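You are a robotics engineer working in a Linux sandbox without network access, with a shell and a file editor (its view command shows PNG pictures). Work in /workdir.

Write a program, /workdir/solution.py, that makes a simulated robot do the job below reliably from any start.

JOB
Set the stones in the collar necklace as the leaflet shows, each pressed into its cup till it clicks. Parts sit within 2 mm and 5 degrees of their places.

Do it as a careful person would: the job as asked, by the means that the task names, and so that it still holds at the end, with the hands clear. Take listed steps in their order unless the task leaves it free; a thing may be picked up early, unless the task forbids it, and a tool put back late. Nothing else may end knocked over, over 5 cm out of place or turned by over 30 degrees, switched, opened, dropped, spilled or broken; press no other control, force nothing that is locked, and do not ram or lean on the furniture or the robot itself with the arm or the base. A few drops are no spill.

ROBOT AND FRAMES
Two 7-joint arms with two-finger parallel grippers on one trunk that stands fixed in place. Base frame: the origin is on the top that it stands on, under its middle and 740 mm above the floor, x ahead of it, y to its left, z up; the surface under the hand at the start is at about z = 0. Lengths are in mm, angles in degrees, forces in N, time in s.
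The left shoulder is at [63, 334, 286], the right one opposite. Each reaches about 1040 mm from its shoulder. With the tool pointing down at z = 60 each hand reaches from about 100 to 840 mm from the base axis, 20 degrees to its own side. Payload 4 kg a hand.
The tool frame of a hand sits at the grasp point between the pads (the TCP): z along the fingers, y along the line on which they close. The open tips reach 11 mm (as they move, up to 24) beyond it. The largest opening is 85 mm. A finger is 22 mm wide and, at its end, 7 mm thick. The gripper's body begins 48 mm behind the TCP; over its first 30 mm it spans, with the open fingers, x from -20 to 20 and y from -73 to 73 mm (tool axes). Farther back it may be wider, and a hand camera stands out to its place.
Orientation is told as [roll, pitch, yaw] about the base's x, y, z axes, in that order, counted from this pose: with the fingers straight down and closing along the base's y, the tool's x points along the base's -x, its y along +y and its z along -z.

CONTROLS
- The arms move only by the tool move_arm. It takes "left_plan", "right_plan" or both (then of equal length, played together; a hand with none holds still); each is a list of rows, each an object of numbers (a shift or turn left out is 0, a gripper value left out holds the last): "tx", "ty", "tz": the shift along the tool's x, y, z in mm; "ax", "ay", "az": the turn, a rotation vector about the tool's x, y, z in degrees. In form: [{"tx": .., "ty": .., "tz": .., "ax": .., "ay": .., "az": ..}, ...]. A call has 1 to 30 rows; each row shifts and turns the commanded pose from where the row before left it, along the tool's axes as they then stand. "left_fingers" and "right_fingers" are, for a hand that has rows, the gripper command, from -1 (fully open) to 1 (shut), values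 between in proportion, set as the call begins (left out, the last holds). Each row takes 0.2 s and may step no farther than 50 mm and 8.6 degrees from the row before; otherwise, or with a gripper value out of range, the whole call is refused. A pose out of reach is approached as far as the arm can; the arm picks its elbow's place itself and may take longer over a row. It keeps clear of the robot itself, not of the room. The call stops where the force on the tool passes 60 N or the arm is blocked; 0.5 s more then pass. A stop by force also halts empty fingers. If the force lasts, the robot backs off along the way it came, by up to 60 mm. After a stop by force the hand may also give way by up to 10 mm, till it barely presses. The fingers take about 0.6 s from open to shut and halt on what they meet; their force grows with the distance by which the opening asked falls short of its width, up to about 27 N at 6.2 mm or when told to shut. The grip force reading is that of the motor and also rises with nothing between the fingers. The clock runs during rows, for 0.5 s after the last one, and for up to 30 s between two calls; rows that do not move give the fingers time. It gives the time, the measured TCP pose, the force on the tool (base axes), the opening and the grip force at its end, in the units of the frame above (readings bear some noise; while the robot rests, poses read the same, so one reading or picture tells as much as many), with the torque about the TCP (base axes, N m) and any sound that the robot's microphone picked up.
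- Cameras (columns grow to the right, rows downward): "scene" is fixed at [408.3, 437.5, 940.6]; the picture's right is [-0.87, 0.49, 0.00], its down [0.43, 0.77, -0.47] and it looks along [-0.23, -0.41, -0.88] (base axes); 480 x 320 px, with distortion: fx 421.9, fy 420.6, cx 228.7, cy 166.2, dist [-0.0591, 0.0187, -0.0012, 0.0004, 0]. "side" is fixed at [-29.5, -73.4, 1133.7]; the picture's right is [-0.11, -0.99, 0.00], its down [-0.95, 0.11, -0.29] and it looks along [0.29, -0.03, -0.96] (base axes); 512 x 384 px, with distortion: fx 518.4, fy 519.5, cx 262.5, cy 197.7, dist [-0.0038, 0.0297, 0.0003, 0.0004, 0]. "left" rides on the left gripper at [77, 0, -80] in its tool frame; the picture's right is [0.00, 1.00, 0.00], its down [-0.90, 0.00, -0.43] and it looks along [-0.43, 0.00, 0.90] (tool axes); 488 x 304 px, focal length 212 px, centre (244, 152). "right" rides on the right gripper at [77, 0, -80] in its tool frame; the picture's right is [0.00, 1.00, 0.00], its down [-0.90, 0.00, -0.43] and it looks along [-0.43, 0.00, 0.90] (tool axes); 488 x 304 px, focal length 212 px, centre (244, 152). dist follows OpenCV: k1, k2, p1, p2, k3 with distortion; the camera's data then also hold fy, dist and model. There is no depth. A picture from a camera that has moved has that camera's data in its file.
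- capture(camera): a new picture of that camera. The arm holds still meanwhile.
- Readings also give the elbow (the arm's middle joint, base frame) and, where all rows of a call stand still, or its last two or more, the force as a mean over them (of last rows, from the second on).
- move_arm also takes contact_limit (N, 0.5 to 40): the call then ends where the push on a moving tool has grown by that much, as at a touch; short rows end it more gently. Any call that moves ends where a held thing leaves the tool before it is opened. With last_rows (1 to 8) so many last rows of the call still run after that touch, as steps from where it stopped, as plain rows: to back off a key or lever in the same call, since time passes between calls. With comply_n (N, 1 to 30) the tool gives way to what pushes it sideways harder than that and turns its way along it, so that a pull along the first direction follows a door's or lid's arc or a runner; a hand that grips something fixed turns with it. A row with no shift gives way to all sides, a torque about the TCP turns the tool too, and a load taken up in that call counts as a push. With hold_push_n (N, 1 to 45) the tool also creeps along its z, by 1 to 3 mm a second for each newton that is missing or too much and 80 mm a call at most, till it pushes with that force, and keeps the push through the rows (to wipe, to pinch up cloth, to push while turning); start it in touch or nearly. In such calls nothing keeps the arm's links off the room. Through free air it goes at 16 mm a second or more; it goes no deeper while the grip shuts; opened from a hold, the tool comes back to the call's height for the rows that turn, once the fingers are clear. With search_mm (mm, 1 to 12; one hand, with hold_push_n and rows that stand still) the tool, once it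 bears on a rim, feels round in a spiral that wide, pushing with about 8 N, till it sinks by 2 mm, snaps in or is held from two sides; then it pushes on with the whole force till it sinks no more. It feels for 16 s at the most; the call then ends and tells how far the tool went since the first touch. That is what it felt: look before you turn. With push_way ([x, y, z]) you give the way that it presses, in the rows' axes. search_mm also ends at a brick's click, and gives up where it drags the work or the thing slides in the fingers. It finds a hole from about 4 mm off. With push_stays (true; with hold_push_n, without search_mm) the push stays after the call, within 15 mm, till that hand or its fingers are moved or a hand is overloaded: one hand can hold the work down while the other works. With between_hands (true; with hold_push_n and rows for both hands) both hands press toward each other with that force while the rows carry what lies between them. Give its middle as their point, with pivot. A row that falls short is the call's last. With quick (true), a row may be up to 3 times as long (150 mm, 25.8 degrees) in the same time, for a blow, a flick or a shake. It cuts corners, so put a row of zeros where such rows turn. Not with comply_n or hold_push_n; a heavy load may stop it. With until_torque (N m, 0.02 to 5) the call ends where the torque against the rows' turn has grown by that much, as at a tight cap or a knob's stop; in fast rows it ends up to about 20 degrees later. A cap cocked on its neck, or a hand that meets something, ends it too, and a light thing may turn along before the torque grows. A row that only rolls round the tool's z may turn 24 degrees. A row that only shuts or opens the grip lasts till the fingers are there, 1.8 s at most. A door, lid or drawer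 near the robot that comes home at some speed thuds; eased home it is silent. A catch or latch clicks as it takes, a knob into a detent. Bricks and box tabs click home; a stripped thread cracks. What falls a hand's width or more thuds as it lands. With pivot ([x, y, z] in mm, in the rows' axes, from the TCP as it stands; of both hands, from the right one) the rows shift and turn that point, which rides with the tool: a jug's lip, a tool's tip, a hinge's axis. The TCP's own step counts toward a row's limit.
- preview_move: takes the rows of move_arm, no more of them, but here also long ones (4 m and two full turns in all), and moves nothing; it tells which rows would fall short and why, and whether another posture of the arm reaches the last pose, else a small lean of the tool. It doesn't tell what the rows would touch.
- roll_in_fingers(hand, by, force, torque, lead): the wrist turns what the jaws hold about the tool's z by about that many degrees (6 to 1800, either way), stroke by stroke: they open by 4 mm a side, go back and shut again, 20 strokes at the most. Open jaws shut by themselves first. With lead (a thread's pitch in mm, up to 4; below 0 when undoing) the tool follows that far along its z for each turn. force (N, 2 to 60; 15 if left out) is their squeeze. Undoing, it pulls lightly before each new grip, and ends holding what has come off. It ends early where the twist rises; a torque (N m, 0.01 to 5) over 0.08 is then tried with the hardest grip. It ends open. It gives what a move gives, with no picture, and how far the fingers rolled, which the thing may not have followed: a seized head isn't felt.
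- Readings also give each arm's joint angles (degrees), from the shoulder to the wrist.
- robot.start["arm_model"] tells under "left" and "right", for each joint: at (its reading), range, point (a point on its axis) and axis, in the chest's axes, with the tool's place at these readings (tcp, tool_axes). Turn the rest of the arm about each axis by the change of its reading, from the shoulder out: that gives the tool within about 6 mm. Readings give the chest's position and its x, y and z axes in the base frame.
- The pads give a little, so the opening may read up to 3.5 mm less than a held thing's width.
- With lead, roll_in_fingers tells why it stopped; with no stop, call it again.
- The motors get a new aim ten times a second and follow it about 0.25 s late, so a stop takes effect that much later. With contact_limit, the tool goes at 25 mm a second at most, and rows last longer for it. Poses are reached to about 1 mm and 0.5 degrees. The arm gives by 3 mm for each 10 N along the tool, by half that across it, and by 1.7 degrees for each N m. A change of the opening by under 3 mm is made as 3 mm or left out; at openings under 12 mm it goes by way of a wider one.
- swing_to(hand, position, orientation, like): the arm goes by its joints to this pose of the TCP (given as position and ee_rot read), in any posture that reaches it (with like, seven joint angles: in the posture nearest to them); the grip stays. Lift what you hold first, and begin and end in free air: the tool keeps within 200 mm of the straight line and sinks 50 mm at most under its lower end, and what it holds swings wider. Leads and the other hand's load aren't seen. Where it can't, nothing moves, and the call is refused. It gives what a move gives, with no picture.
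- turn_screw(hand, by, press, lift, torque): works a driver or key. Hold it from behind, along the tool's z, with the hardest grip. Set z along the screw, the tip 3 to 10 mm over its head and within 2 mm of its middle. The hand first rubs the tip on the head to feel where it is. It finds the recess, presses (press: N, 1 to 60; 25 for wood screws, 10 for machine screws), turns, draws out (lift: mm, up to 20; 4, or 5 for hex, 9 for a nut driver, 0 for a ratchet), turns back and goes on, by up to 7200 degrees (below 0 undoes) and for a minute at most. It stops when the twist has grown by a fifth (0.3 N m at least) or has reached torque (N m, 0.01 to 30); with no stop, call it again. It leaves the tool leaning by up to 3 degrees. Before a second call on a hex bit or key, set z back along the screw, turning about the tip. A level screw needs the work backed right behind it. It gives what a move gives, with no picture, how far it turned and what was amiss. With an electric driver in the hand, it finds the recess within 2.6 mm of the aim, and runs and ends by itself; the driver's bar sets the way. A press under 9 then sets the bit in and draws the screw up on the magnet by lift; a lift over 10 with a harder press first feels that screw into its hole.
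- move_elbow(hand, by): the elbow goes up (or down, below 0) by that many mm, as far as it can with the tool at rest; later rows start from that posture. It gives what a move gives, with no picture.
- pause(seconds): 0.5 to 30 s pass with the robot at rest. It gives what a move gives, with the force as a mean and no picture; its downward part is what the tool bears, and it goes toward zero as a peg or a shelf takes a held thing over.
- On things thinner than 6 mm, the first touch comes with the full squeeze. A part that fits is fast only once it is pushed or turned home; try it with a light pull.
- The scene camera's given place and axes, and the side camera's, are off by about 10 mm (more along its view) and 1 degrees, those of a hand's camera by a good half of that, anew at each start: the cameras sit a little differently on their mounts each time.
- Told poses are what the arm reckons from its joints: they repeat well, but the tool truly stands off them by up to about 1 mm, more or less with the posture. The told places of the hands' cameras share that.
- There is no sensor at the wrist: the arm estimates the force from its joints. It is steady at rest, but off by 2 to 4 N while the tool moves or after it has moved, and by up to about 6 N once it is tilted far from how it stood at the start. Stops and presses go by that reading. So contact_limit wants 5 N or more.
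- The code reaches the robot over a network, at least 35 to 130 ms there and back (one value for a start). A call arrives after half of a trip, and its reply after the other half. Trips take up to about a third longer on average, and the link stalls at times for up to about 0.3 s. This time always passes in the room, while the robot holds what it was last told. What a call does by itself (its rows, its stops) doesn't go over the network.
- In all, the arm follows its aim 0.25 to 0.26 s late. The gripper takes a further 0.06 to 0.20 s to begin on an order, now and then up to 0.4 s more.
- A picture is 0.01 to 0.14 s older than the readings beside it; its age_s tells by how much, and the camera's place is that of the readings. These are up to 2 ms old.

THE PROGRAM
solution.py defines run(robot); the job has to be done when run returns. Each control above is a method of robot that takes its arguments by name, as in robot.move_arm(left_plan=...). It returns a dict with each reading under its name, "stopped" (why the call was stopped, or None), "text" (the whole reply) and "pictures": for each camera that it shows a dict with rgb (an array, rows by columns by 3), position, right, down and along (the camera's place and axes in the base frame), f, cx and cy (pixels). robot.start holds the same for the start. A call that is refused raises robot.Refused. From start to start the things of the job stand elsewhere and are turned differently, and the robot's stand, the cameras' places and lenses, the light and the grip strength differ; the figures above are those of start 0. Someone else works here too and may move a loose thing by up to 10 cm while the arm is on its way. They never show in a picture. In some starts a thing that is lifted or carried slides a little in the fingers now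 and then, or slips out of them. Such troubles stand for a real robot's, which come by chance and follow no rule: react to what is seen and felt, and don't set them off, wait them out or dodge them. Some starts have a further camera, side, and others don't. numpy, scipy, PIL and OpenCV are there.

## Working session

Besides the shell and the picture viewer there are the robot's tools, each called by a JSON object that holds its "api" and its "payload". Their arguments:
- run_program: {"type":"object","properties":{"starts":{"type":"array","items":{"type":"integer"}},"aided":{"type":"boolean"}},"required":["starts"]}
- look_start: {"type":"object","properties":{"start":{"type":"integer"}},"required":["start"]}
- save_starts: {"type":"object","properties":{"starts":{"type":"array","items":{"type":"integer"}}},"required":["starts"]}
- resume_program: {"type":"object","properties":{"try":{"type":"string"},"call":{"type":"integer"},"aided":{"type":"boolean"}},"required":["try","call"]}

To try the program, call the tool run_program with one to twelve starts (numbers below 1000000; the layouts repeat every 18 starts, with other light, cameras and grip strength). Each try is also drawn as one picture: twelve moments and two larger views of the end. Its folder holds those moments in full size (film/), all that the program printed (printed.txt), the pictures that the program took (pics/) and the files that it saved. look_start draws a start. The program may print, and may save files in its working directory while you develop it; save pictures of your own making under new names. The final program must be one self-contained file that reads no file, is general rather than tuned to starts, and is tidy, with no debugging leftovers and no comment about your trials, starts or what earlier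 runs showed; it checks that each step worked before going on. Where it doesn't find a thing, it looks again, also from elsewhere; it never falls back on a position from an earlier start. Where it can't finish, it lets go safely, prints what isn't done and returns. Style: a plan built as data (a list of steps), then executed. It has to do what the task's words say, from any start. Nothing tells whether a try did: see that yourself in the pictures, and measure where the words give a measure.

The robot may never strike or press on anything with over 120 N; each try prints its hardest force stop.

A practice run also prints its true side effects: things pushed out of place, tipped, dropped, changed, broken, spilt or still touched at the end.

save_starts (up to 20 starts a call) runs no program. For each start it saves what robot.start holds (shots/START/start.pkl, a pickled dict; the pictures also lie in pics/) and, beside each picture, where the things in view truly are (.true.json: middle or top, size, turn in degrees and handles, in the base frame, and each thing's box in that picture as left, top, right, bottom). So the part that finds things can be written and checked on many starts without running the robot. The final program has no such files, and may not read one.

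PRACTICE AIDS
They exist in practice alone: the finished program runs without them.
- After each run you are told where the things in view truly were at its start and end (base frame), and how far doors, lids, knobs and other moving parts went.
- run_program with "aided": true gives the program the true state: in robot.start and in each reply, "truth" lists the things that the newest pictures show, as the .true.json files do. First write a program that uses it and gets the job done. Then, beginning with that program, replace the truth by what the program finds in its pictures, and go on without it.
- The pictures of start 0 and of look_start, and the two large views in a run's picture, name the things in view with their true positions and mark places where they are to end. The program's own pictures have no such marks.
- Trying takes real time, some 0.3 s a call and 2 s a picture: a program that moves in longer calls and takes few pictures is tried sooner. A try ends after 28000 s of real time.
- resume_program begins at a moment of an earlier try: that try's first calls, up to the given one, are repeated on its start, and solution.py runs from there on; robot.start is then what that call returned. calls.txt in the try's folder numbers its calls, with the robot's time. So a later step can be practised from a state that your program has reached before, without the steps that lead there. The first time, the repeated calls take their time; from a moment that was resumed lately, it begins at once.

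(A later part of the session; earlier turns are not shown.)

{"api": "run_program", "payload": {"starts": [102,103,104,105,106,107,1237,20418,333335,450011,777772,918274]}}

```text
start 102: the program ran to its end; ended at 625 s after 515 calls; force stops 0; side effects: none; picture: runs/027_start102/film.png
truly, at the start (base frame, mm): pearl stone middle [196.0, 274.0, 6.0], turned -10.0 degrees; round stone middle [183.0, -325.0, 16.0], turned -119.0 degrees; pearl stone middle [245.0, 276.0, 6.0], turned 121.0 degrees; round stone middle [117.0, -233.0, 6.0], turned 0.0 degrees; pearl stone middle [260.0, 129.0, 16.0], turned 52.0 degrees; round stone middle [183.0, -429.0, 16.0], turned -31.0 degrees; pearl stone middle [143.0, 291.0, 6.0], turned -58.0 degrees; oval stone middle [220.0, 29.0, 16.0], turned 51.0 degrees; square stone middle [186.0, 230.0, 16.0], turned 103.0 degrees; oval stone middle [237.0, -377.0, 16.0], turned -124.0 degrees; oval stone middle [237.0, -429.0, 16.0], turned -131.0 degrees; square stone middle [121.0, 69.0, 6.0], turned 106.0 degrees; oval stone middle [183.0, -377.0, 16.0], turned -145.0 degrees; hexagon stone middle [112.0, 21.0, 6.0], turned -143.0 degrees; teardrop stone middle [238.0, -273.0, 16.0], turned -88.0 degrees; polishing cloth middle [318.0, -625.0, 18.0], its own corners [[226.0, -570.0, 11.0], [224.0, -638.0, 8.0], [395.0, -659.0, 1.0], [410.0, -559.0, 2.0]], 27% lying open
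truly, at the end (base frame, mm): pearl stone middle [325.0, -191.0, 30.0], turned -62.0 degrees; round stone middle [278.0, -119.0, 30.0], turned -91.0 degrees; pearl stone middle [284.0, -90.0, 30.0], turned 108.0 degrees; round stone middle [300.0, -173.0, 30.0], turned -90.0 degrees; pearl stone middle [284.0, -148.0, 30.0], turned 31.0 degrees; round stone middle [300.0, -65.0, 30.0], turned -61.0 degrees; pearl stone middle [325.0, -48.0, 30.0], turned -106.0 degrees; oval stone middle [251.0, -140.0, 30.0], turned 91.0 degrees; square stone middle [267.0, -61.0, 30.0], turned 1.0 degrees; oval stone middle [251.0, -99.0, 30.0], turned -91.0 degrees; oval stone middle [295.0, -32.0, 30.0], turned 89.0 degrees; square stone middle [267.0, -178.0, 30.0], turned 90.0 degrees; oval stone middle [295.0, -207.0, 30.0], turned -90.0 degrees; hexagon stone middle [222.0, -119.0, 30.0], turned -150.0 degrees; teardrop stone middle [186.0, -119.0, 30.0], turned -90.0 degrees; collar necklace middle [295.0, -119.0, 25.0], turned -90.0 degrees
Trouble at "step 2, set pearl": stopped in row 8 (right hand): the held thing left the tool; the commanded pose is now the measured one.
Trouble at "step 3, set round": stopped in row 9 (left hand): the arm was blocked (arm near the robot's body); the commanded pose is now the measured one.
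Trouble at "step 4, set oval": stopped in row 13 (left hand): the arm was blocked (arm near the robot's body); the commanded pose is now the measured one.
Trouble at "step 4, set oval": the stone didn't snap in and was taken out.
All stones are set.

start 103: the program ran to its end; ended at 1546 s after 998 calls; force stops 0; side effects: none; picture: runs/027_start103/film.png
truly, at the start (base frame, mm): pearl stone middle [253.0, 260.0, 6.0], turned 5.0 degrees; round stone middle [179.0, -322.0, 6.0], turned -140.0 degrees; pearl stone middle [280.0, 132.0, 16.0], turned 52.0 degrees; round stone middle [147.0, -291.0, 6.0], turned -22.0 degrees; pearl stone middle [194.0, 64.0, 6.0], turned -176.0 degrees; round stone middle [233.0, -429.0, 16.0], turned -31.0 degrees; pearl stone middle [157.0, 121.0, 6.0], turned -129.0 degrees; oval stone middle [164.0, 252.0, 6.0], turned -124.0 degrees; square stone middle [212.0, 102.0, 16.0], turned 164.0 degrees; oval stone middle [287.0, -377.0, 16.0], turned -124.0 degrees; oval stone middle [287.0, -429.0, 16.0], turned -131.0 degrees; square stone middle [323.0, 285.0, 6.0], turned 108.0 degrees; oval stone middle [233.0, -377.0, 16.0], turned -145.0 degrees; hexagon stone middle [211.0, 251.0, 6.0], turned -84.0 degrees; teardrop stone middle [288.0, -273.0, 16.0], turned -88.0 degrees; necklace leaflet middle [623.0, -127.0, 133.0], turned -87.0 degrees
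truly, at the end (base frame, mm): pearl stone middle [374.0, -46.0, 30.0], turned -38.0 degrees; round stone middle [551.0, 86.0, 9.0], turned -40.0 degrees; pearl stone middle [333.0, -89.0, 30.0], turned 36.0 degrees; round stone middle [327.0, -118.0, 30.0], turned 30.0 degrees; pearl stone middle [333.0, -147.0, 30.0], turned 143.0 degrees; round stone middle [349.0, -172.0, 30.0], turned 1.0 degrees; pearl stone middle [374.0, -189.0, 30.0], turned -178.0 degrees; oval stone middle [164.0, 252.0, 6.0], turned -124.0 degrees; square stone middle [212.0, 102.0, 16.0], turned 164.0 degrees; oval stone middle [287.0, -377.0, 16.0], turned -124.0 degrees; oval stone middle [287.0, -429.0, 16.0], turned -131.0 degrees; square stone middle [323.0, 285.0, 6.0], turned 108.0 degrees; oval stone middle [233.0, -377.0, 16.0], turned -145.0 degrees; hexagon stone middle [211.0, 251.0, 6.0], turned -84.0 degrees; teardrop stone middle [288.0, -273.0, 16.0], turned -88.0 degrees; collar necklace middle [344.0, -118.0, 25.0], turned -90.0 degrees
Trouble at "step 3, set round": stopped in row 15 (left hand): the held thing left the tool; the commanded pose is now the measured one.
Trouble at "step 3, set round": no loose round stone was found.
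Trouble at "step 3, set round": stopped in row 29 (left hand): the arm was blocked; the commanded pose is now the measured one.
Trouble at "step 3, set round": no loose round stone was found.
Trouble at "step 3, set round": no loose round stone was found.
Trouble at "step 3, set round": no loose round stone was found.
Trouble at "step 3, set round": no loose round stone was found.
Trouble at "step 3, set round": no loose round stone was found.
Trouble at "step 3, set round": no loose round stone was found.
Trouble at "step 3, set round": no loose round stone was found.
Trouble at "step 3, set round": no loose round stone was found.
Trouble at "step 3, set round": no loose round stone was found.
Not done: step 3, set round; step 3, check; step 4, set oval; step 4, set oval; step 4, set oval; step 4, set oval; step 4, check; step 5, set square; step 5, set square; step 5, check; step 6, set teardrop; step 6, set hexagon; step 6, check.

start 104: the program ran to its end; ended at 633 s after 493 calls; force stops 0; side effects: none; picture: runs/027_start104/film.png
truly, at the start (base frame, mm): pearl stone middle [189.0, 30.0, 7.0], turned -95.0 degrees; round stone middle [133.0, -222.0, 6.0], turned 132.0 degrees; pearl stone middle [224.0, 129.0, 16.0], turned 71.0 degrees; round stone middle [264.0, -327.0, 16.0], turned -173.0 degrees; pearl stone middle [168.0, 223.0, 6.0], turned -139.0 degrees; round stone middle [233.0, -429.0, 16.0], turned -31.0 degrees; pearl stone middle [268.0, 83.0, 16.0], turned -176.0 degrees; oval stone middle [228.0, 292.0, 6.0], turned 169.0 degrees; square stone middle [265.0, 117.0, 16.0], turned -166.0 degrees; oval stone middle [287.0, -377.0, 16.0], turned -124.0 degrees; oval stone middle [287.0, -429.0, 16.0],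 turned -131.0 degrees; square stone middle [159.0, -2.0, 6.0], turned -150.0 degrees; oval stone middle [233.0, -377.0, 16.0], turned -145.0 degrees; hexagon stone middle [149.0, 149.0, 6.0], turned -87.0 degrees; teardrop stone middle [288.0, -273.0, 16.0], turned -88.0 degrees; polishing cloth middle [368.0, -625.0, 18.0], its own corners [[276.0, -570.0, 11.0], [274.0, -638.0, 8.0], [445.0, -659.0, 1.0], [460.0, -559.0, 2.0]], 27% lying open
truly, at the end (base frame, mm): pearl stone middle [335.0, -145.0, 30.0], turned -61.0 degrees; round stone middle [329.0, -116.0, 30.0], turned -151.0 degrees; pearl stone middle [375.0, -187.0, 30.0], turned 37.0 degrees; round stone middle [351.0, -170.0, 30.0], turned -120.0 degrees; pearl stone middle [376.0, -45.0, 30.0], turned -167.0 degrees; round stone middle [351.0, -62.0, 30.0], turned -90.0 degrees; pearl stone middle [335.0, -87.0, 30.0], turned 148.0 degrees; oval stone middle [346.0, -28.0, 30.0], turned 90.0 degrees; square stone middle [318.0, -58.0, 30.0], turned 180.0 degrees; oval stone middle [302.0, -136.0, 30.0], turned -90.0 degrees; oval stone middle [345.0, -204.0, 30.0], turned -90.0 degrees; square stone middle [317.0, -174.0, 30.0], turned 180.0 degrees; oval stone middle [302.0, -95.0, 30.0], turned 90.0 degrees; hexagon stone middle [273.0, -116.0, 30.0], turned -151.0 degrees; teardrop stone middle [237.0, -115.0, 30.0], turned -90.0 degrees; collar necklace middle [346.0, -116.0, 25.0], turned -90.0 degrees
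All stones are set.

start 105: the program ran to its end; ended at 746 s after 590 calls; force stops 0; side effects: none; picture: runs/027_start105/film.png
truly, at the start (base frame, mm): pearl stone middle [130.0, 92.0, 6.0], turned 78.0 degrees; round stone middle [107.0, -241.0, 6.0], turned -33.0 degrees; pearl stone middle [122.0, 139.0, 6.0], turned 177.0 degrees; round stone middle [13.0, -241.0, 6.0], turned -164.0 degrees; pearl stone middle [191.0, 264.0, 7.0], turned 177.0 degrees; pearl stone middle [120.0, 192.0, 6.0], turned -98.0 degrees; oval stone middle [157.0, 196.0, 16.0], turned -124.0 degrees; square stone middle [280.0, 111.0, 16.0], turned 5.0 degrees; oval stone middle [237.0, -377.0, 16.0], turned -124.0 degrees; oval stone middle [237.0, -429.0, 16.0], turned -131.0 degrees; square stone middle [230.0, 184.0, 16.0], turned 163.0 degrees; oval stone middle [183.0, -377.0, 16.0], turned -145.0 degrees; hexagon stone middle [269.0, 228.0, 16.0], turned 164.0 degrees; teardrop stone middle [238.0, -273.0, 16.0], turned -88.0 degrees; polishing cloth middle [318.0, -625.0, 18.0], its own corners [[226.0, -570.0, 11.0], [224.0, -638.0, 8.0], [395.0, -659.0, 1.0], [410.0, -559.0, 2.0]], 27% lying open; necklace leaflet middle [575.0, -230.0, 133.0], turned -89.0 degrees
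truly, at the end (base frame, mm): pearl stone middle [324.0, -46.0, 30.0], turned 123.0 degrees; round stone middle [278.0, -117.0, 30.0], turned -180.0 degrees; pearl stone middle [283.0, -146.0, 30.0], turned 145.0 degrees; round stone middle [299.0, -171.0, 30.0], turned -150.0 degrees; pearl stone middle [324.0, -189.0, 30.0], turned 139.0 degrees; round stone middle [300.0, -63.0, 30.0], turned -58.0 degrees; pearl stone middle [283.0, -88.0, 30.0], turned -130.0 degrees; oval stone middle [294.0, -205.0, 30.0], turned -88.0 degrees; square stone middle [266.0, -175.0, 30.0], turned -89.0 degrees; oval stone middle [251.0, -138.0, 30.0], turned 90.0 degrees; oval stone middle [294.0, -30.0, 30.0], turned 90.0 degrees; square stone middle [266.0, -59.0, 30.0], turned -180.0 degrees; oval stone middle [251.0, -97.0, 30.0], turned -90.0 degrees; hexagon stone middle [222.0, -117.0, 30.0], turned 150.0 degrees; teardrop stone middle [185.0, -117.0, 30.0], turned -90.0 degrees; collar necklace middle [294.0, -117.0, 25.0], turned -90.0 degrees
Trouble at "step 2, set pearl": stopped in row 3 (right hand): the held thing left the tool; the commanded pose is now the measured one.
Trouble at "step 2, set pearl": stopped in row 2 (right hand): the held thing left the tool; the commanded pose is now the measured one.
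Trouble at "step 2, set pearl": the stone didn't snap in and was taken out.
All stones are set.

start 106: the program ran to its end; ended at 591 s after 454 calls; force stops 0; side effects: none; picture: runs/027_start106/film.png
truly, at the start (base frame, mm): pearl stone middle [230.0, 149.0, 16.0], turned 22.0 degrees; round stone middle [99.0, -249.0, 6.0], turned 150.0 degrees; pearl stone middle [329.0, 225.0, 16.0], turned -33.0 degrees; round stone middle [232.0, -304.0, 16.0], turned 166.0 degrees; pearl stone middle [323.0, 263.0, 6.0], turned 51.0 degrees; round stone middle [233.0, -429.0, 16.0], turned -31.0 degrees; pearl stone middle [160.0, 252.0, 6.0], turned 108.0 degrees; oval stone middle [179.0, 154.0, 6.0], turned 36.0 degrees; square stone middle [145.0, 24.0, 6.0], turned 107.0 degrees; oval stone middle [287.0, -377.0, 16.0], turned -124.0 degrees; oval stone middle [287.0, -429.0, 16.0], turned -131.0 degrees; square stone middle [144.0, 80.0, 6.0], turned 66.0 degrees; oval stone middle [233.0, -377.0, 16.0], turned -145.0 degrees; hexagon stone middle [207.0, 23.0, 16.0], turned 66.0 degrees; teardrop stone middle [288.0, -273.0, 16.0], turned -88.0 degrees; polishing cloth middle [368.0, -625.0, 18.0], its own corners [[276.0, -570.0, 11.0], [274.0, -638.0, 8.0], [445.0, -659.0, 1.0], [460.0, -559.0, 2.0]], 27% lying open
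truly, at the end (base frame, mm): pearl stone middle [334.0, -148.0, 30.0], turned -8.0 degrees; round stone middle [350.0, -172.0, 30.0], turned 151.0 degrees; pearl stone middle [334.0, -89.0, 30.0], turned -44.0 degrees; round stone middle [328.0, -118.0, 30.0], turned 90.0 degrees; pearl stone middle [374.0, -189.0, 30.0], turned 4.0 degrees; round stone middle [350.0, -64.0, 30.0], turned -90.0 degrees; pearl stone middle [374.0, -47.0, 30.0], turned 77.0 degrees; oval stone middle [345.0, -206.0, 30.0], turned 90.0 degrees; square stone middle [316.0, -177.0, 30.0], turned 90.0 degrees; oval stone middle [301.0, -139.0, 30.0], turned -88.0 degrees; oval stone middle [344.0, -31.0, 30.0], turned -90.0 degrees; square stone middle [316.0, -60.0, 30.0], turned 90.0 degrees; oval stone middle [301.0, -98.0, 30.0], turned 90.0 degrees; hexagon stone middle [272.0, -118.0, 30.0], turned 91.0 degrees; teardrop stone middle [236.0, -119.0, 30.0], turned -90.0 degrees; collar necklace middle [345.0, -118.0, 25.0], turned -90.0 degrees
All stones are set.

start 107: the program ran to its end; ended at 616 s after 467 calls; force stops 0; side effects: none; picture: runs/027_start107/film.png
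truly, at the start (base frame, mm): pearl stone middle [335.0, 269.0, 6.0], turned -98.0 degrees; round stone middle [156.0, -326.0, 6.0], turned -17.0 degrees; pearl stone middle [326.0, 149.0, 16.0], turned -49.0 degrees; round stone middle [148.0, -273.0, 6.0], turned 26.0 degrees; pearl stone middle [236.0, 48.0, 16.0], turned -53.0 degrees; round stone middle [233.0, -429.0, 16.0], turned -31.0 degrees; pearl stone middle [161.0, 149.0, 6.0], turned 46.0 degrees; oval stone middle [150.0, 96.0, 6.0], turned 100.0 degrees; square stone middle [188.0, 272.0, 6.0], turned -22.0 degrees; oval stone middle [287.0, -377.0, 16.0], turned -124.0 degrees; oval stone middle [287.0, -429.0, 16.0], turned -131.0 degrees; square stone middle [319.0, 213.0, 16.0], turned -22.0 degrees; oval stone middle [233.0, -377.0, 16.0], turned -145.0 degrees; hexagon stone middle [173.0, 49.0, 6.0], turned -82.0 degrees; teardrop stone middle [288.0, -273.0, 16.0], turned -88.0 degrees; necklace leaflet middle [607.0, -160.0, 133.0], turned -89.0 degrees
truly, at the end (base frame, mm): pearl stone middle [373.0, -48.0, 30.0], turned -124.0 degrees; round stone middle [350.0, -173.0, 30.0], turned 0.0 degrees; pearl stone middle [333.0, -90.0, 30.0], turned -60.0 degrees; round stone middle [327.0, -119.0, 30.0], turned 120.0 degrees; pearl stone middle [333.0, -148.0, 30.0], turned -71.0 degrees; round stone middle [349.0, -65.0, 30.0], turned -89.0 degrees; pearl stone middle [374.0, -190.0, 30.0], turned -14.0 degrees; oval stone middle [300.0, -140.0, 30.0], turned 90.0 degrees; square stone middle [315.0, -61.0, 30.0], turned 0.0 degrees; oval stone middle [300.0, -99.0, 30.0], turned -89.0 degrees; oval stone middle [344.0, -32.0, 30.0], turned -92.0 degrees; square stone middle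 [316.0, -178.0, 30.0], turned 0.0 degrees; oval stone middle [344.0, -207.0, 30.0], turned 91.0 degrees; hexagon stone middle [271.0, -120.0, 30.0], turned -90.0 degrees; teardrop stone middle [235.0, -120.0, 30.0], turned -90.0 degrees; collar necklace middle [344.0, -119.0, 25.0], turned -90.0 degrees
All stones are set.

start 1237: the program ran to its end; ended at 774 s after 527 calls; force stops 0; side effects: none; picture: runs/027_start1237/film.png
truly, at the start (base frame, mm): pearl stone middle [253.0, 260.0, 6.0], turned 5.0 degrees; round stone middle [179.0, -322.0, 6.0], turned -140.0 degrees; pearl stone middle [280.0, 132.0, 16.0], turned 52.0 degrees; round stone middle [147.0, -291.0, 6.0], turned -22.0 degrees; pearl stone middle [194.0, 64.0, 6.0], turned -176.0 degrees; round stone middle [233.0, -429.0, 16.0], turned -31.0 degrees; pearl stone middle [157.0, 121.0, 6.0], turned -129.0 degrees; oval stone middle [164.0, 252.0, 6.0], turned -124.0 degrees; square stone middle [212.0, 102.0, 16.0], turned 164.0 degrees; oval stone middle [287.0, -377.0, 16.0], turned -124.0 degrees; oval stone middle [287.0, -429.0, 16.0], turned -131.0 degrees; square stone middle [323.0, 285.0, 6.0], turned 108.0 degrees; oval stone middle [233.0, -377.0, 16.0], turned -145.0 degrees; hexagon stone middle [211.0, 251.0, 6.0], turned -84.0 degrees; teardrop stone middle [288.0, -273.0, 16.0], turned -88.0 degrees; necklace leaflet middle [623.0, -127.0, 133.0], turned -87.0 degrees
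truly, at the end (base frame, mm): pearl stone middle [333.0, -147.0, 30.0], turned -37.0 degrees; round stone middle [349.0, -172.0, 30.0], turned -91.0 degrees; pearl stone middle [374.0, -189.0, 30.0], turned 20.0 degrees; round stone middle [328.0, -118.0, 30.0], turned -120.0 degrees; pearl stone middle [333.0, -89.0, 30.0], turned 152.0 degrees; round stone middle [349.0, -64.0, 30.0], turned -89.0 degrees; pearl stone middle [374.0, -47.0, 30.0], turned -176.0 degrees; oval stone middle [344.0, -30.0, 30.0], turned -86.0 degrees; square stone middle [316.0, -176.0, 30.0], turned 180.0 degrees; oval stone middle [301.0, -138.0, 30.0], turned -89.0 degrees; oval stone middle [344.0, -206.0, 30.0], turned -89.0 degrees; square stone middle [316.0, -60.0, 30.0], turned 90.0 degrees; oval stone middle [301.0, -98.0, 30.0], turned 92.0 degrees; hexagon stone middle [272.0, -118.0, 30.0], turned 30.0 degrees; teardrop stone middle [235.0, -118.0, 30.0], turned -90.0 degrees; collar necklace middle [344.0, -118.0, 25.0], turned -90.0 degrees
All stones are set.

start 20418: the program ran to its end; ended at 825 s after 607 calls; force stops 0; side effects: none; picture: runs/027_start20418/film.png
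truly, at the start (base frame, mm): pearl stone middle [221.0, 181.0, 16.0], turned -176.0 degrees; round stone middle [153.0, -303.0, 6.0], turned -63.0 degrees; pearl stone middle [139.0, 107.0, 6.0], turned 87.0 degrees; round stone middle [127.0, -255.0, 6.0], turned -45.0 degrees; pearl stone middle [298.0, 258.0, 6.0], turned -146.0 degrees; round stone middle [233.0, -429.0, 16.0], turned -31.0 degrees; pearl stone middle [170.0, 156.0, 6.0], turned -35.0 degrees; oval stone middle [157.0, 21.0, 6.0], turned 165.0 degrees; square stone middle [136.0, 258.0, 6.0], turned -152.0 degrees; oval stone middle [287.0, -377.0, 16.0], turned -124.0 degrees; oval stone middle [287.0, -429.0, 16.0], turned -131.0 degrees; square stone middle [149.0, 70.0, 6.0], turned -50.0 degrees; oval stone middle [233.0, -377.0, 16.0], turned -145.0 degrees; hexagon stone middle [196.0, 226.0, 11.0], turned 86.0 degrees; teardrop stone middle [288.0, -273.0, 16.0], turned -88.0 degrees; necklace leaflet middle [614.0, -151.0, 133.0], turned -89.0 degrees
truly, at the end (base frame, mm): pearl stone middle [372.0, -188.0, 30.0], turned 156.0 degrees; round stone middle [348.0, -171.0, 30.0], turned -61.0 degrees; pearl stone middle [332.0, -146.0, 30.0], turned 37.0 degrees; round stone middle [327.0, -117.0, 30.0], turned 179.0 degrees; pearl stone middle [373.0, -46.0, 30.0], turned -163.0 degrees; round stone middle [349.0, -63.0, 30.0], turned -90.0 degrees; pearl stone middle [333.0, -87.0, 30.0], turned -63.0 degrees; oval stone middle [299.0, -137.0, 30.0], turned 88.0 degrees; square stone middle [315.0, -58.0, 30.0], turned 179.0 degrees; oval stone middle [300.0, -96.0, 30.0], turned -91.0 degrees; oval stone middle [344.0, -29.0, 30.0], turned -92.0 degrees; square stone middle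 [314.0, -175.0, 30.0], turned -90.0 degrees; oval stone middle [342.0, -204.0, 30.0], turned -92.0 degrees; hexagon stone middle [271.0, -116.0, 30.0], turned 89.0 degrees; teardrop stone middle [234.0, -116.0, 30.0], turned -91.0 degrees; collar necklace middle [343.0, -117.0, 25.0], turned -91.0 degrees
Trouble at "step 4, set oval": the stone didn't snap in and was taken out.
Trouble at "step 4, set oval": stopped in row 6 (left hand): the held thing left the tool; the commanded pose is now the measured one.
Trouble at "step 4, set oval": the right arm fell short at row 2 (row 2: joint 1, 7 at its end (1 is at the shoulder); short by 1.0 mm and 5.0 degrees).
All stones are set.

start 333335: the program ran to its end; ended at 786 s after 572 calls; force stops 0; side effects: none; picture: runs/027_start333335/film.png
truly, at the start (base frame, mm): pearl stone middle [133.0, 149.0, 6.0], turned 89.0 degrees; round stone middle [278.0, -324.0, 16.0], turned 67.0 degrees; pearl stone middle [152.0, -10.0, 6.0], turned 154.0 degrees; round stone middle [150.0, -281.0, 6.0], turned -49.0 degrees; pearl stone middle [246.0, 56.0, 16.0], turned 25.0 degrees; round stone middle [233.0, -429.0, 16.0], turned -31.0 degrees; pearl stone middle [156.0, 33.0, 6.0], turned 129.0 degrees; oval stone middle [171.0, 164.0, 6.0], turned 31.0 degrees; square stone middle [163.0, 273.0, 6.0], turned -61.0 degrees; oval stone middle [287.0, -377.0, 16.0], turned -124.0 degrees; oval stone middle [287.0, -429.0, 16.0], turned -131.0 degrees; square stone middle [167.0, 84.0, 6.0], turned -53.0 degrees; oval stone middle [233.0, -377.0, 16.0], turned -145.0 degrees; hexagon stone middle [266.0, 256.0, 6.0], turned -13.0 degrees; teardrop stone middle [288.0, -273.0, 16.0], turned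 -88.0 degrees; polishing cloth middle [368.0, -625.0, 18.0], its own corners [[276.0, -570.0, 11.0], [274.0, -638.0, 8.0], [445.0, -659.0, 1.0], [460.0, -559.0, 2.0]], 27% lying open
truly, at the end (base frame, mm): pearl stone middle [374.0, -48.0, 30.0], turned 57.0 degrees; round stone middle [329.0, -119.0, 30.0], turned 93.0 degrees; pearl stone middle [334.0, -149.0, 30.0], turned -162.0 degrees; round stone middle [351.0, -173.0, 30.0], turned -61.0 degrees; pearl stone middle [334.0, -90.0, 30.0], turned 10.0 degrees; round stone middle [350.0, -65.0, 30.0], turned -89.0 degrees; pearl stone middle [375.0, -190.0, 30.0], turned 131.0 degrees; oval stone middle [346.0, -207.0, 30.0], turned -88.0 degrees; square stone middle [316.0, -61.0, 30.0], turned -90.0 degrees; oval stone middle [302.0, -140.0, 30.0], turned -90.0 degrees; oval stone middle [345.0, -32.0, 30.0], turned -90.0 degrees; square stone middle [317.0, -178.0, 30.0], turned -91.0 degrees; oval stone middle [301.0, -99.0, 30.0], turned 91.0 degrees; hexagon stone middle [273.0, -120.0, 30.0], turned -90.0 degrees; teardrop stone middle [236.0, -120.0, 30.0], turned -90.0 degrees; collar necklace middle [345.0, -119.0, 25.0], turned -90.0 degrees
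Trouble at "step 3, set round": the stone doesn't lie as it did.
Trouble at "step 3, set round": the stone doesn't sink into its cup.
Trouble at "step 5, set square": stopped in row 7 (right hand): the held thing left the tool; the commanded pose is now the measured one.
Trouble at "step 6, set teardrop": stopped in row 5 (left hand): the held thing left the tool; the commanded pose is now the measured one.
All stones are set.

start 450011: the program ran to its end; ended at 647 s after 477 calls; force stops 0; side effects: none; picture: runs/027_start450011/film.png
truly, at the start (base frame, mm): pearl stone middle [133.0, 149.0, 6.0], turned 89.0 degrees; round stone middle [278.0, -324.0, 16.0], turned 67.0 degrees; pearl stone middle [152.0, -10.0, 6.0], turned 154.0 degrees; round stone middle [150.0, -281.0, 6.0], turned -49.0 degrees; pearl stone middle [246.0, 56.0, 16.0], turned 25.0 degrees; round stone middle [233.0, -429.0, 16.0], turned -31.0 degrees; pearl stone middle [156.0, 33.0, 6.0], turned 129.0 degrees; oval stone middle [171.0, 164.0, 6.0], turned 31.0 degrees; square stone middle [163.0, 273.0, 6.0], turned -61.0 degrees; oval stone middle [287.0, -377.0, 16.0], turned -124.0 degrees; oval stone middle [287.0, -429.0, 16.0], turned -131.0 degrees; square stone middle [167.0, 84.0, 6.0], turned -53.0 degrees; oval stone middle [233.0, -377.0, 16.0], turned -145.0 degrees; hexagon stone middle [266.0, 256.0, 6.0], turned -13.0 degrees; teardrop stone middle [288.0, -273.0, 16.0], turned -88.0 degrees; polishing cloth middle [368.0, -625.0, 18.0], its own corners [[276.0, -570.0, 11.0], [274.0, -638.0, 8.0], [445.0, -659.0, 1.0], [460.0, -559.0, 2.0]], 27% lying open
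truly, at the end (base frame, mm): pearl stone middle [373.0, -48.0, 30.0], turned 56.0 degrees; round stone middle [327.0, -119.0, 30.0], turned 90.0 degrees; pearl stone middle [374.0, -190.0, 30.0], turned 112.0 degrees; round stone middle [349.0, -173.0, 30.0], turned -120.0 degrees; pearl stone middle [333.0, -90.0, 30.0], turned 9.0 degrees; round stone middle [349.0, -65.0, 30.0], turned -90.0 degrees; pearl stone middle [333.0, -148.0, 30.0], turned 78.0 degrees; oval stone middle [344.0, -207.0, 30.0], turned -88.0 degrees; square stone middle [315.0, -61.0, 30.0], turned -89.0 degrees; oval stone middle [300.0, -140.0, 30.0], turned -89.0 degrees; oval stone middle [344.0, -32.0, 30.0], turned -92.0 degrees; square stone middle [316.0, -178.0, 30.0], turned -89.0 degrees; oval stone middle [300.0, -99.0, 30.0], turned -91.0 degrees; hexagon stone middle [271.0, -119.0, 30.0], turned -89.0 degrees; teardrop stone middle [235.0, -120.0, 30.0], turned -90.0 degrees; collar necklace middle [344.0, -119.0, 25.0], turned -90.0 degrees
Trouble at "step 2, set pearl": the stone doesn't lie as it did.
All stones are set.

start 777772: the program ran to its end; ended at 668 s after 501 calls; force stops 0; side effects: none; picture: runs/027_start777772/film.png
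truly, at the start (base frame, mm): pearl stone middle [293.0, 268.0, 6.0], turned 139.0 degrees; round stone middle [81.0, -256.0, 6.0], turned -146.0 degrees; pearl stone middle [151.0, 242.0, 6.0], turned 8.0 degrees; round stone middle [157.0, -333.0, 6.0], turned -114.0 degrees; pearl stone middle [269.0, 229.0, 16.0], turned 35.0 degrees; round stone middle [233.0, -429.0, 16.0], turned -31.0 degrees; pearl stone middle [169.0, 72.0, 7.0], turned -85.0 degrees; oval stone middle [135.0, 63.0, 6.0], turned 19.0 degrees; square stone middle [193.0, 272.0, 6.0], turned -4.0 degrees; oval stone middle [287.0, -377.0, 16.0], turned -124.0 degrees; oval stone middle [287.0, -429.0, 16.0], turned -131.0 degrees; square stone middle [324.0, 186.0, 16.0], turned -86.0 degrees; oval stone middle [233.0, -377.0, 16.0], turned -145.0 degrees; hexagon stone middle [160.0, 149.0, 6.0], turned 30.0 degrees; teardrop stone middle [288.0, -273.0, 16.0], turned -88.0 degrees; polishing cloth middle [368.0, -625.0, 18.0], its own corners [[276.0, -570.0, 11.0], [274.0, -638.0, 8.0], [445.0, -659.0, 1.0], [460.0, -559.0, 2.0]], 27% lying open
truly, at the end (base frame, mm): pearl stone middle [377.0, -189.0, 30.0], turned 91.0 degrees; round stone middle [352.0, -172.0, 30.0], turned -150.0 degrees; pearl stone middle [377.0, -47.0, 30.0], turned -23.0 degrees; round stone middle [330.0, -118.0, 30.0], turned 120.0 degrees; pearl stone middle [336.0, -89.0, 30.0], turned 8.0 degrees; round stone middle [352.0, -64.0, 30.0], turned -90.0 degrees; pearl stone middle [336.0, -147.0, 30.0], turned -59.0 degrees; oval stone middle [303.0, -139.0, 30.0], turned -90.0 degrees; square stone middle [319.0, -60.0, 30.0], turned -90.0 degrees; oval stone middle [303.0, -98.0, 30.0], turned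 -93.0 degrees; oval stone middle [347.0, -31.0, 30.0], turned -90.0 degrees; square stone middle [319.0, -176.0, 30.0], turned -90.0 degrees; oval stone middle [347.0, -206.0, 30.0], turned 91.0 degrees; hexagon stone middle [274.0, -118.0, 30.0], turned -30.0 degrees; teardrop stone middle [238.0, -118.0, 30.0], turned -90.0 degrees; collar necklace middle [347.0, -118.0, 25.0], turned -90.0 degrees
Trouble at "step 4, set oval": stopped in row 7 (right hand): the held thing left the tool; the commanded pose is now the measured one.
All stones are set.

start 918274: the program ran to its end; ended at 357 s after 258 calls; force stops 0; side effects: none; picture: runs/027_start918274/film.png
truly, at the start (base frame, mm): pearl stone middle [226.0, 17.0, 16.0], turned -129.0 degrees; round stone middle [94.0, -232.0, 6.0], turned 128.0 degrees; pearl stone middle [190.0, 89.0, 7.0], turned 95.0 degrees; round stone middle [136.0, -268.0, 6.0], turned -137.0 degrees; pearl stone middle [144.0, 31.0, 6.0], turned 85.0 degrees; round stone middle [233.0, -429.0, 16.0], turned -31.0 degrees; pearl stone middle [248.0, 274.0, 6.0], turned 81.0 degrees; oval stone middle [158.0, -7.0, 6.0], turned 8.0 degrees; square stone middle [337.0, 231.0, 16.0], turned 139.0 degrees; oval stone middle [287.0, -377.0, 16.0], turned -124.0 degrees; oval stone middle [287.0, -429.0, 16.0], turned -131.0 degrees; square stone middle [228.0, 203.0, 16.0], turned 106.0 degrees; oval stone middle [233.0, -377.0, 16.0], turned -145.0 degrees; hexagon stone middle [337.0, 144.0, 16.0], turned 23.0 degrees; teardrop stone middle [288.0, -273.0, 16.0], turned -88.0 degrees; necklace leaflet middle [616.0, -119.0, 133.0], turned -86.0 degrees
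truly, at the end (base frame, mm): pearl stone middle [333.0, -147.0, 30.0], turned -126.0 degrees; round stone middle [94.0, -232.0, 6.0], turned 128.0 degrees; pearl stone middle [373.0, -189.0, 30.0], turned -59.0 degrees; round stone middle [126.0, -186.0, 6.0], turned -134.0 degrees; pearl stone middle [333.0, -89.0, 30.0], turned 128.0 degrees; round stone middle [233.0, -429.0, 16.0], turned -31.0 degrees; pearl stone middle [373.0, -47.0, 30.0], turned 50.0 degrees; oval stone middle [158.0, -7.0, 6.0], turned 8.0 degrees; square stone middle [337.0, 231.0, 16.0], turned 139.0 degrees; oval stone middle [287.0, -377.0, 16.0], turned -124.0 degrees; oval stone middle [287.0, -429.0, 16.0], turned -131.0 degrees; square stone middle [228.0, 203.0, 16.0], turned 106.0 degrees; oval stone middle [233.0, -377.0, 16.0], turned -145.0 degrees; hexagon stone middle [337.0, 144.0, 16.0], turned 23.0 degrees; teardrop stone middle [288.0, -273.0, 16.0], turned -88.0 degrees; collar necklace middle [344.0, -118.0, 25.0], turned -90.0 degrees
, set round": the left arm fell short at row 1 (row 1: the arm would meet the other arm; short by 19.0 mm and 0.0 degrees).
Trouble at "step 3, set round": the left arm fell short at row 1 (row 1: the arm would meet the other arm; short by 19.0 mm and 0.0 degrees).
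Trouble at "step 3, set round": the left arm fell short at row 1 (row 1: the arm would meet the other arm; short by 19.0 mm and 0.0 degrees).
Trouble at "step 3, set round": the left arm fell short at row 1 (row 1: the arm would meet the other arm; short by 19.0 mm and 0.0 degrees).
Trouble at "clear the hand": the left arm fell short at row 1 (row 1: the arm would meet the other arm; short by 19.0 mm and 0.0 degrees).
Trouble at "clear the hand": the left arm fell short at row 1 (row 1: the arm would meet the other arm; short by 19.0 mm and 0.0 degrees).
Trouble at "clear the hand": the left arm fell short at row 1 (row 1: the arm would meet the other arm; short by 19.0 mm and 0.0 degrees).
Trouble at "clear the hand": the left arm fell short at row 1 (row 1: the arm would meet the other arm; short by 19.0 mm and 0.0 degrees).
Trouble at "clear the hand": the left arm fell short at row 1 (row 1: the arm would meet the other arm; short by 19.0 mm and 0.0 degrees).
Trouble at "clear the hand": the left arm fell short at row 1 (row 1: the arm would meet the other arm; short by 19.0 mm and 0.0 degrees).
Trouble at "clear the hand": the left arm fell short at row 1 (row 1: the arm would meet the other arm; short by 19.0 mm and 0.0 degrees).
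Trouble at "clear the hand": the left arm fell short at row 1 (row 1: the arm would meet the other arm; short by 19.0 mm and 0.0 degrees).
Trouble at "clear the hand": the left arm fell short at row 1 (row 1: the arm would meet the other arm; short by 19.0 mm and 0.0 degrees).
Trouble at "clear the hand": the left arm fell short at row 1 (row 1: the arm would meet the other arm; short by 19.0 mm and 0.0 degrees).
Trouble at "clear the hand": the left arm fell short at row 1 (row 1: the arm would meet the other arm; short by 19.0 mm and 0.0 degrees).
Trouble at "clear the hand": the left arm fell short at row 1 (row 1: the arm would meet the other arm; short by 19.0 mm and 0.0 degrees).
Not done: step 3, set round; step 3, set round; step 3, set round; step 3, check; step 4, set oval; step 4, set oval; step 4, set oval; step 4, set oval; step 4, check; step 5, set square; step 5, set square; step 5, check; step 6, set teardrop; step 6, set hexagon; step 6, check.
```

```bash
cd /workdir/runs/027_start918274; cut -c1-220 printed.txt | uniq -c; tail -75 calls.txt | cut -c1-260; ls pics | tail -5
```

```text
      1 Trouble at "step 2, set pearl": there is no way to take the pearl stone.
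      1 Trouble at "step 3, set round": the stone doesn't lie as it did.
      1 Trouble at "step 3, set round": the left arm fell short at row 1 (row 1: the arm would meet the other arm; short by 39.0 mm and 0.0 degrees).
      1 Trouble at "step 3, set round": the left arm fell short at row 1 (row 1: the arm would meet the other arm; short by 18.0 mm and 0.0 degrees).
      9 Trouble at "step 3, set round": the left arm fell short at row 1 (row 1: the arm would meet the other arm; short by 19.0 mm and 0.0 degrees).
     12 Trouble at "clear the hand": the left arm fell short at row 1 (row 1: the arm would meet the other arm; short by 19.0 mm and 0.0 degrees).
      1 Not done: step 3, set round; step 3, set round; step 3, set round; step 3, check; step 4, set oval; step 4, set oval; step 4, set oval; step 4, set oval; step 4, check; step 5, set square; step 5, set square; step 5, che
184 273.8 s preview_move
185 274.8 s move_arm
186 276.6 s move_arm
187 277.8 s move_arm
188 277.9 s preview_move
189 281.0 s move_arm
190 281.1 s capture
191 282.3 s move_arm
192 284.2 s move_arm
193 285.0 s move_arm
194 286.2 s move_arm
195 287.6 s move_arm
196 288.9 s move_arm
197 290.7 s move_arm
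198 291.5 s move_arm
199 292.4 s move_arm
200 292.7 s preview_move
201 294.4 s move_arm
202 294.4 s capture
203 294.8 s preview_move
204 296.2 s move_arm
205 296.3 s capture
206 296.7 s preview_move
207 298.6 s move_arm
208 304.9 s move_arm
209 310.1 s move_arm
210 310.2 s preview_move
211 316.2 s move_arm
212 316.4 s capture
213 316.9 s preview_move
214 324.2 s move_arm
215 326.1 s move_arm
216 326.2 s capture
217 327.3 s move_arm
218 327.7 s preview_move
219 331.2 s move_arm
220 331.3 s capture
221 331.7 s preview_move
222 333.2 s move_arm
223 333.3 s capture
224 333.8 s preview_move
225 334.0 s preview_move
226 334.1 s preview_move
227 334.2 s preview_move
228 336.9 s preview_move
229 337.1 s preview_move
230 337.2 s preview_move
231 337.3 s preview_move
232 337.5 s preview_move
233 337.6 s preview_move
234 337.8 s preview_move
235 338.0 s preview_move
236 338.9 s move_arm
237 339.7 s move_arm
238 340.5 s move_arm
239 341.3 s move_arm
240 342.1 s move_arm
241 342.9 s move_arm
242 343.8 s move_arm
243 344.6 s move_arm
244 345.4 s move_arm
245 346.2 s move_arm
246 347.0 s move_arm
247 347.8 s move_arm
248 348.6 s move_arm
249 349.5 s move_arm
250 350.3 s move_arm
251 351.1 s move_arm
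252 351.9 s move_arm
253 352.8 s move_arm
254 353.6 s move_arm
255 354.4 s move_arm
256 355.2 s move_arm
257 356.2 s move_arm
258 357.0 s move_arm
250_left.png
254_left.json
254_left.png
258_left.json
258_left.png
```

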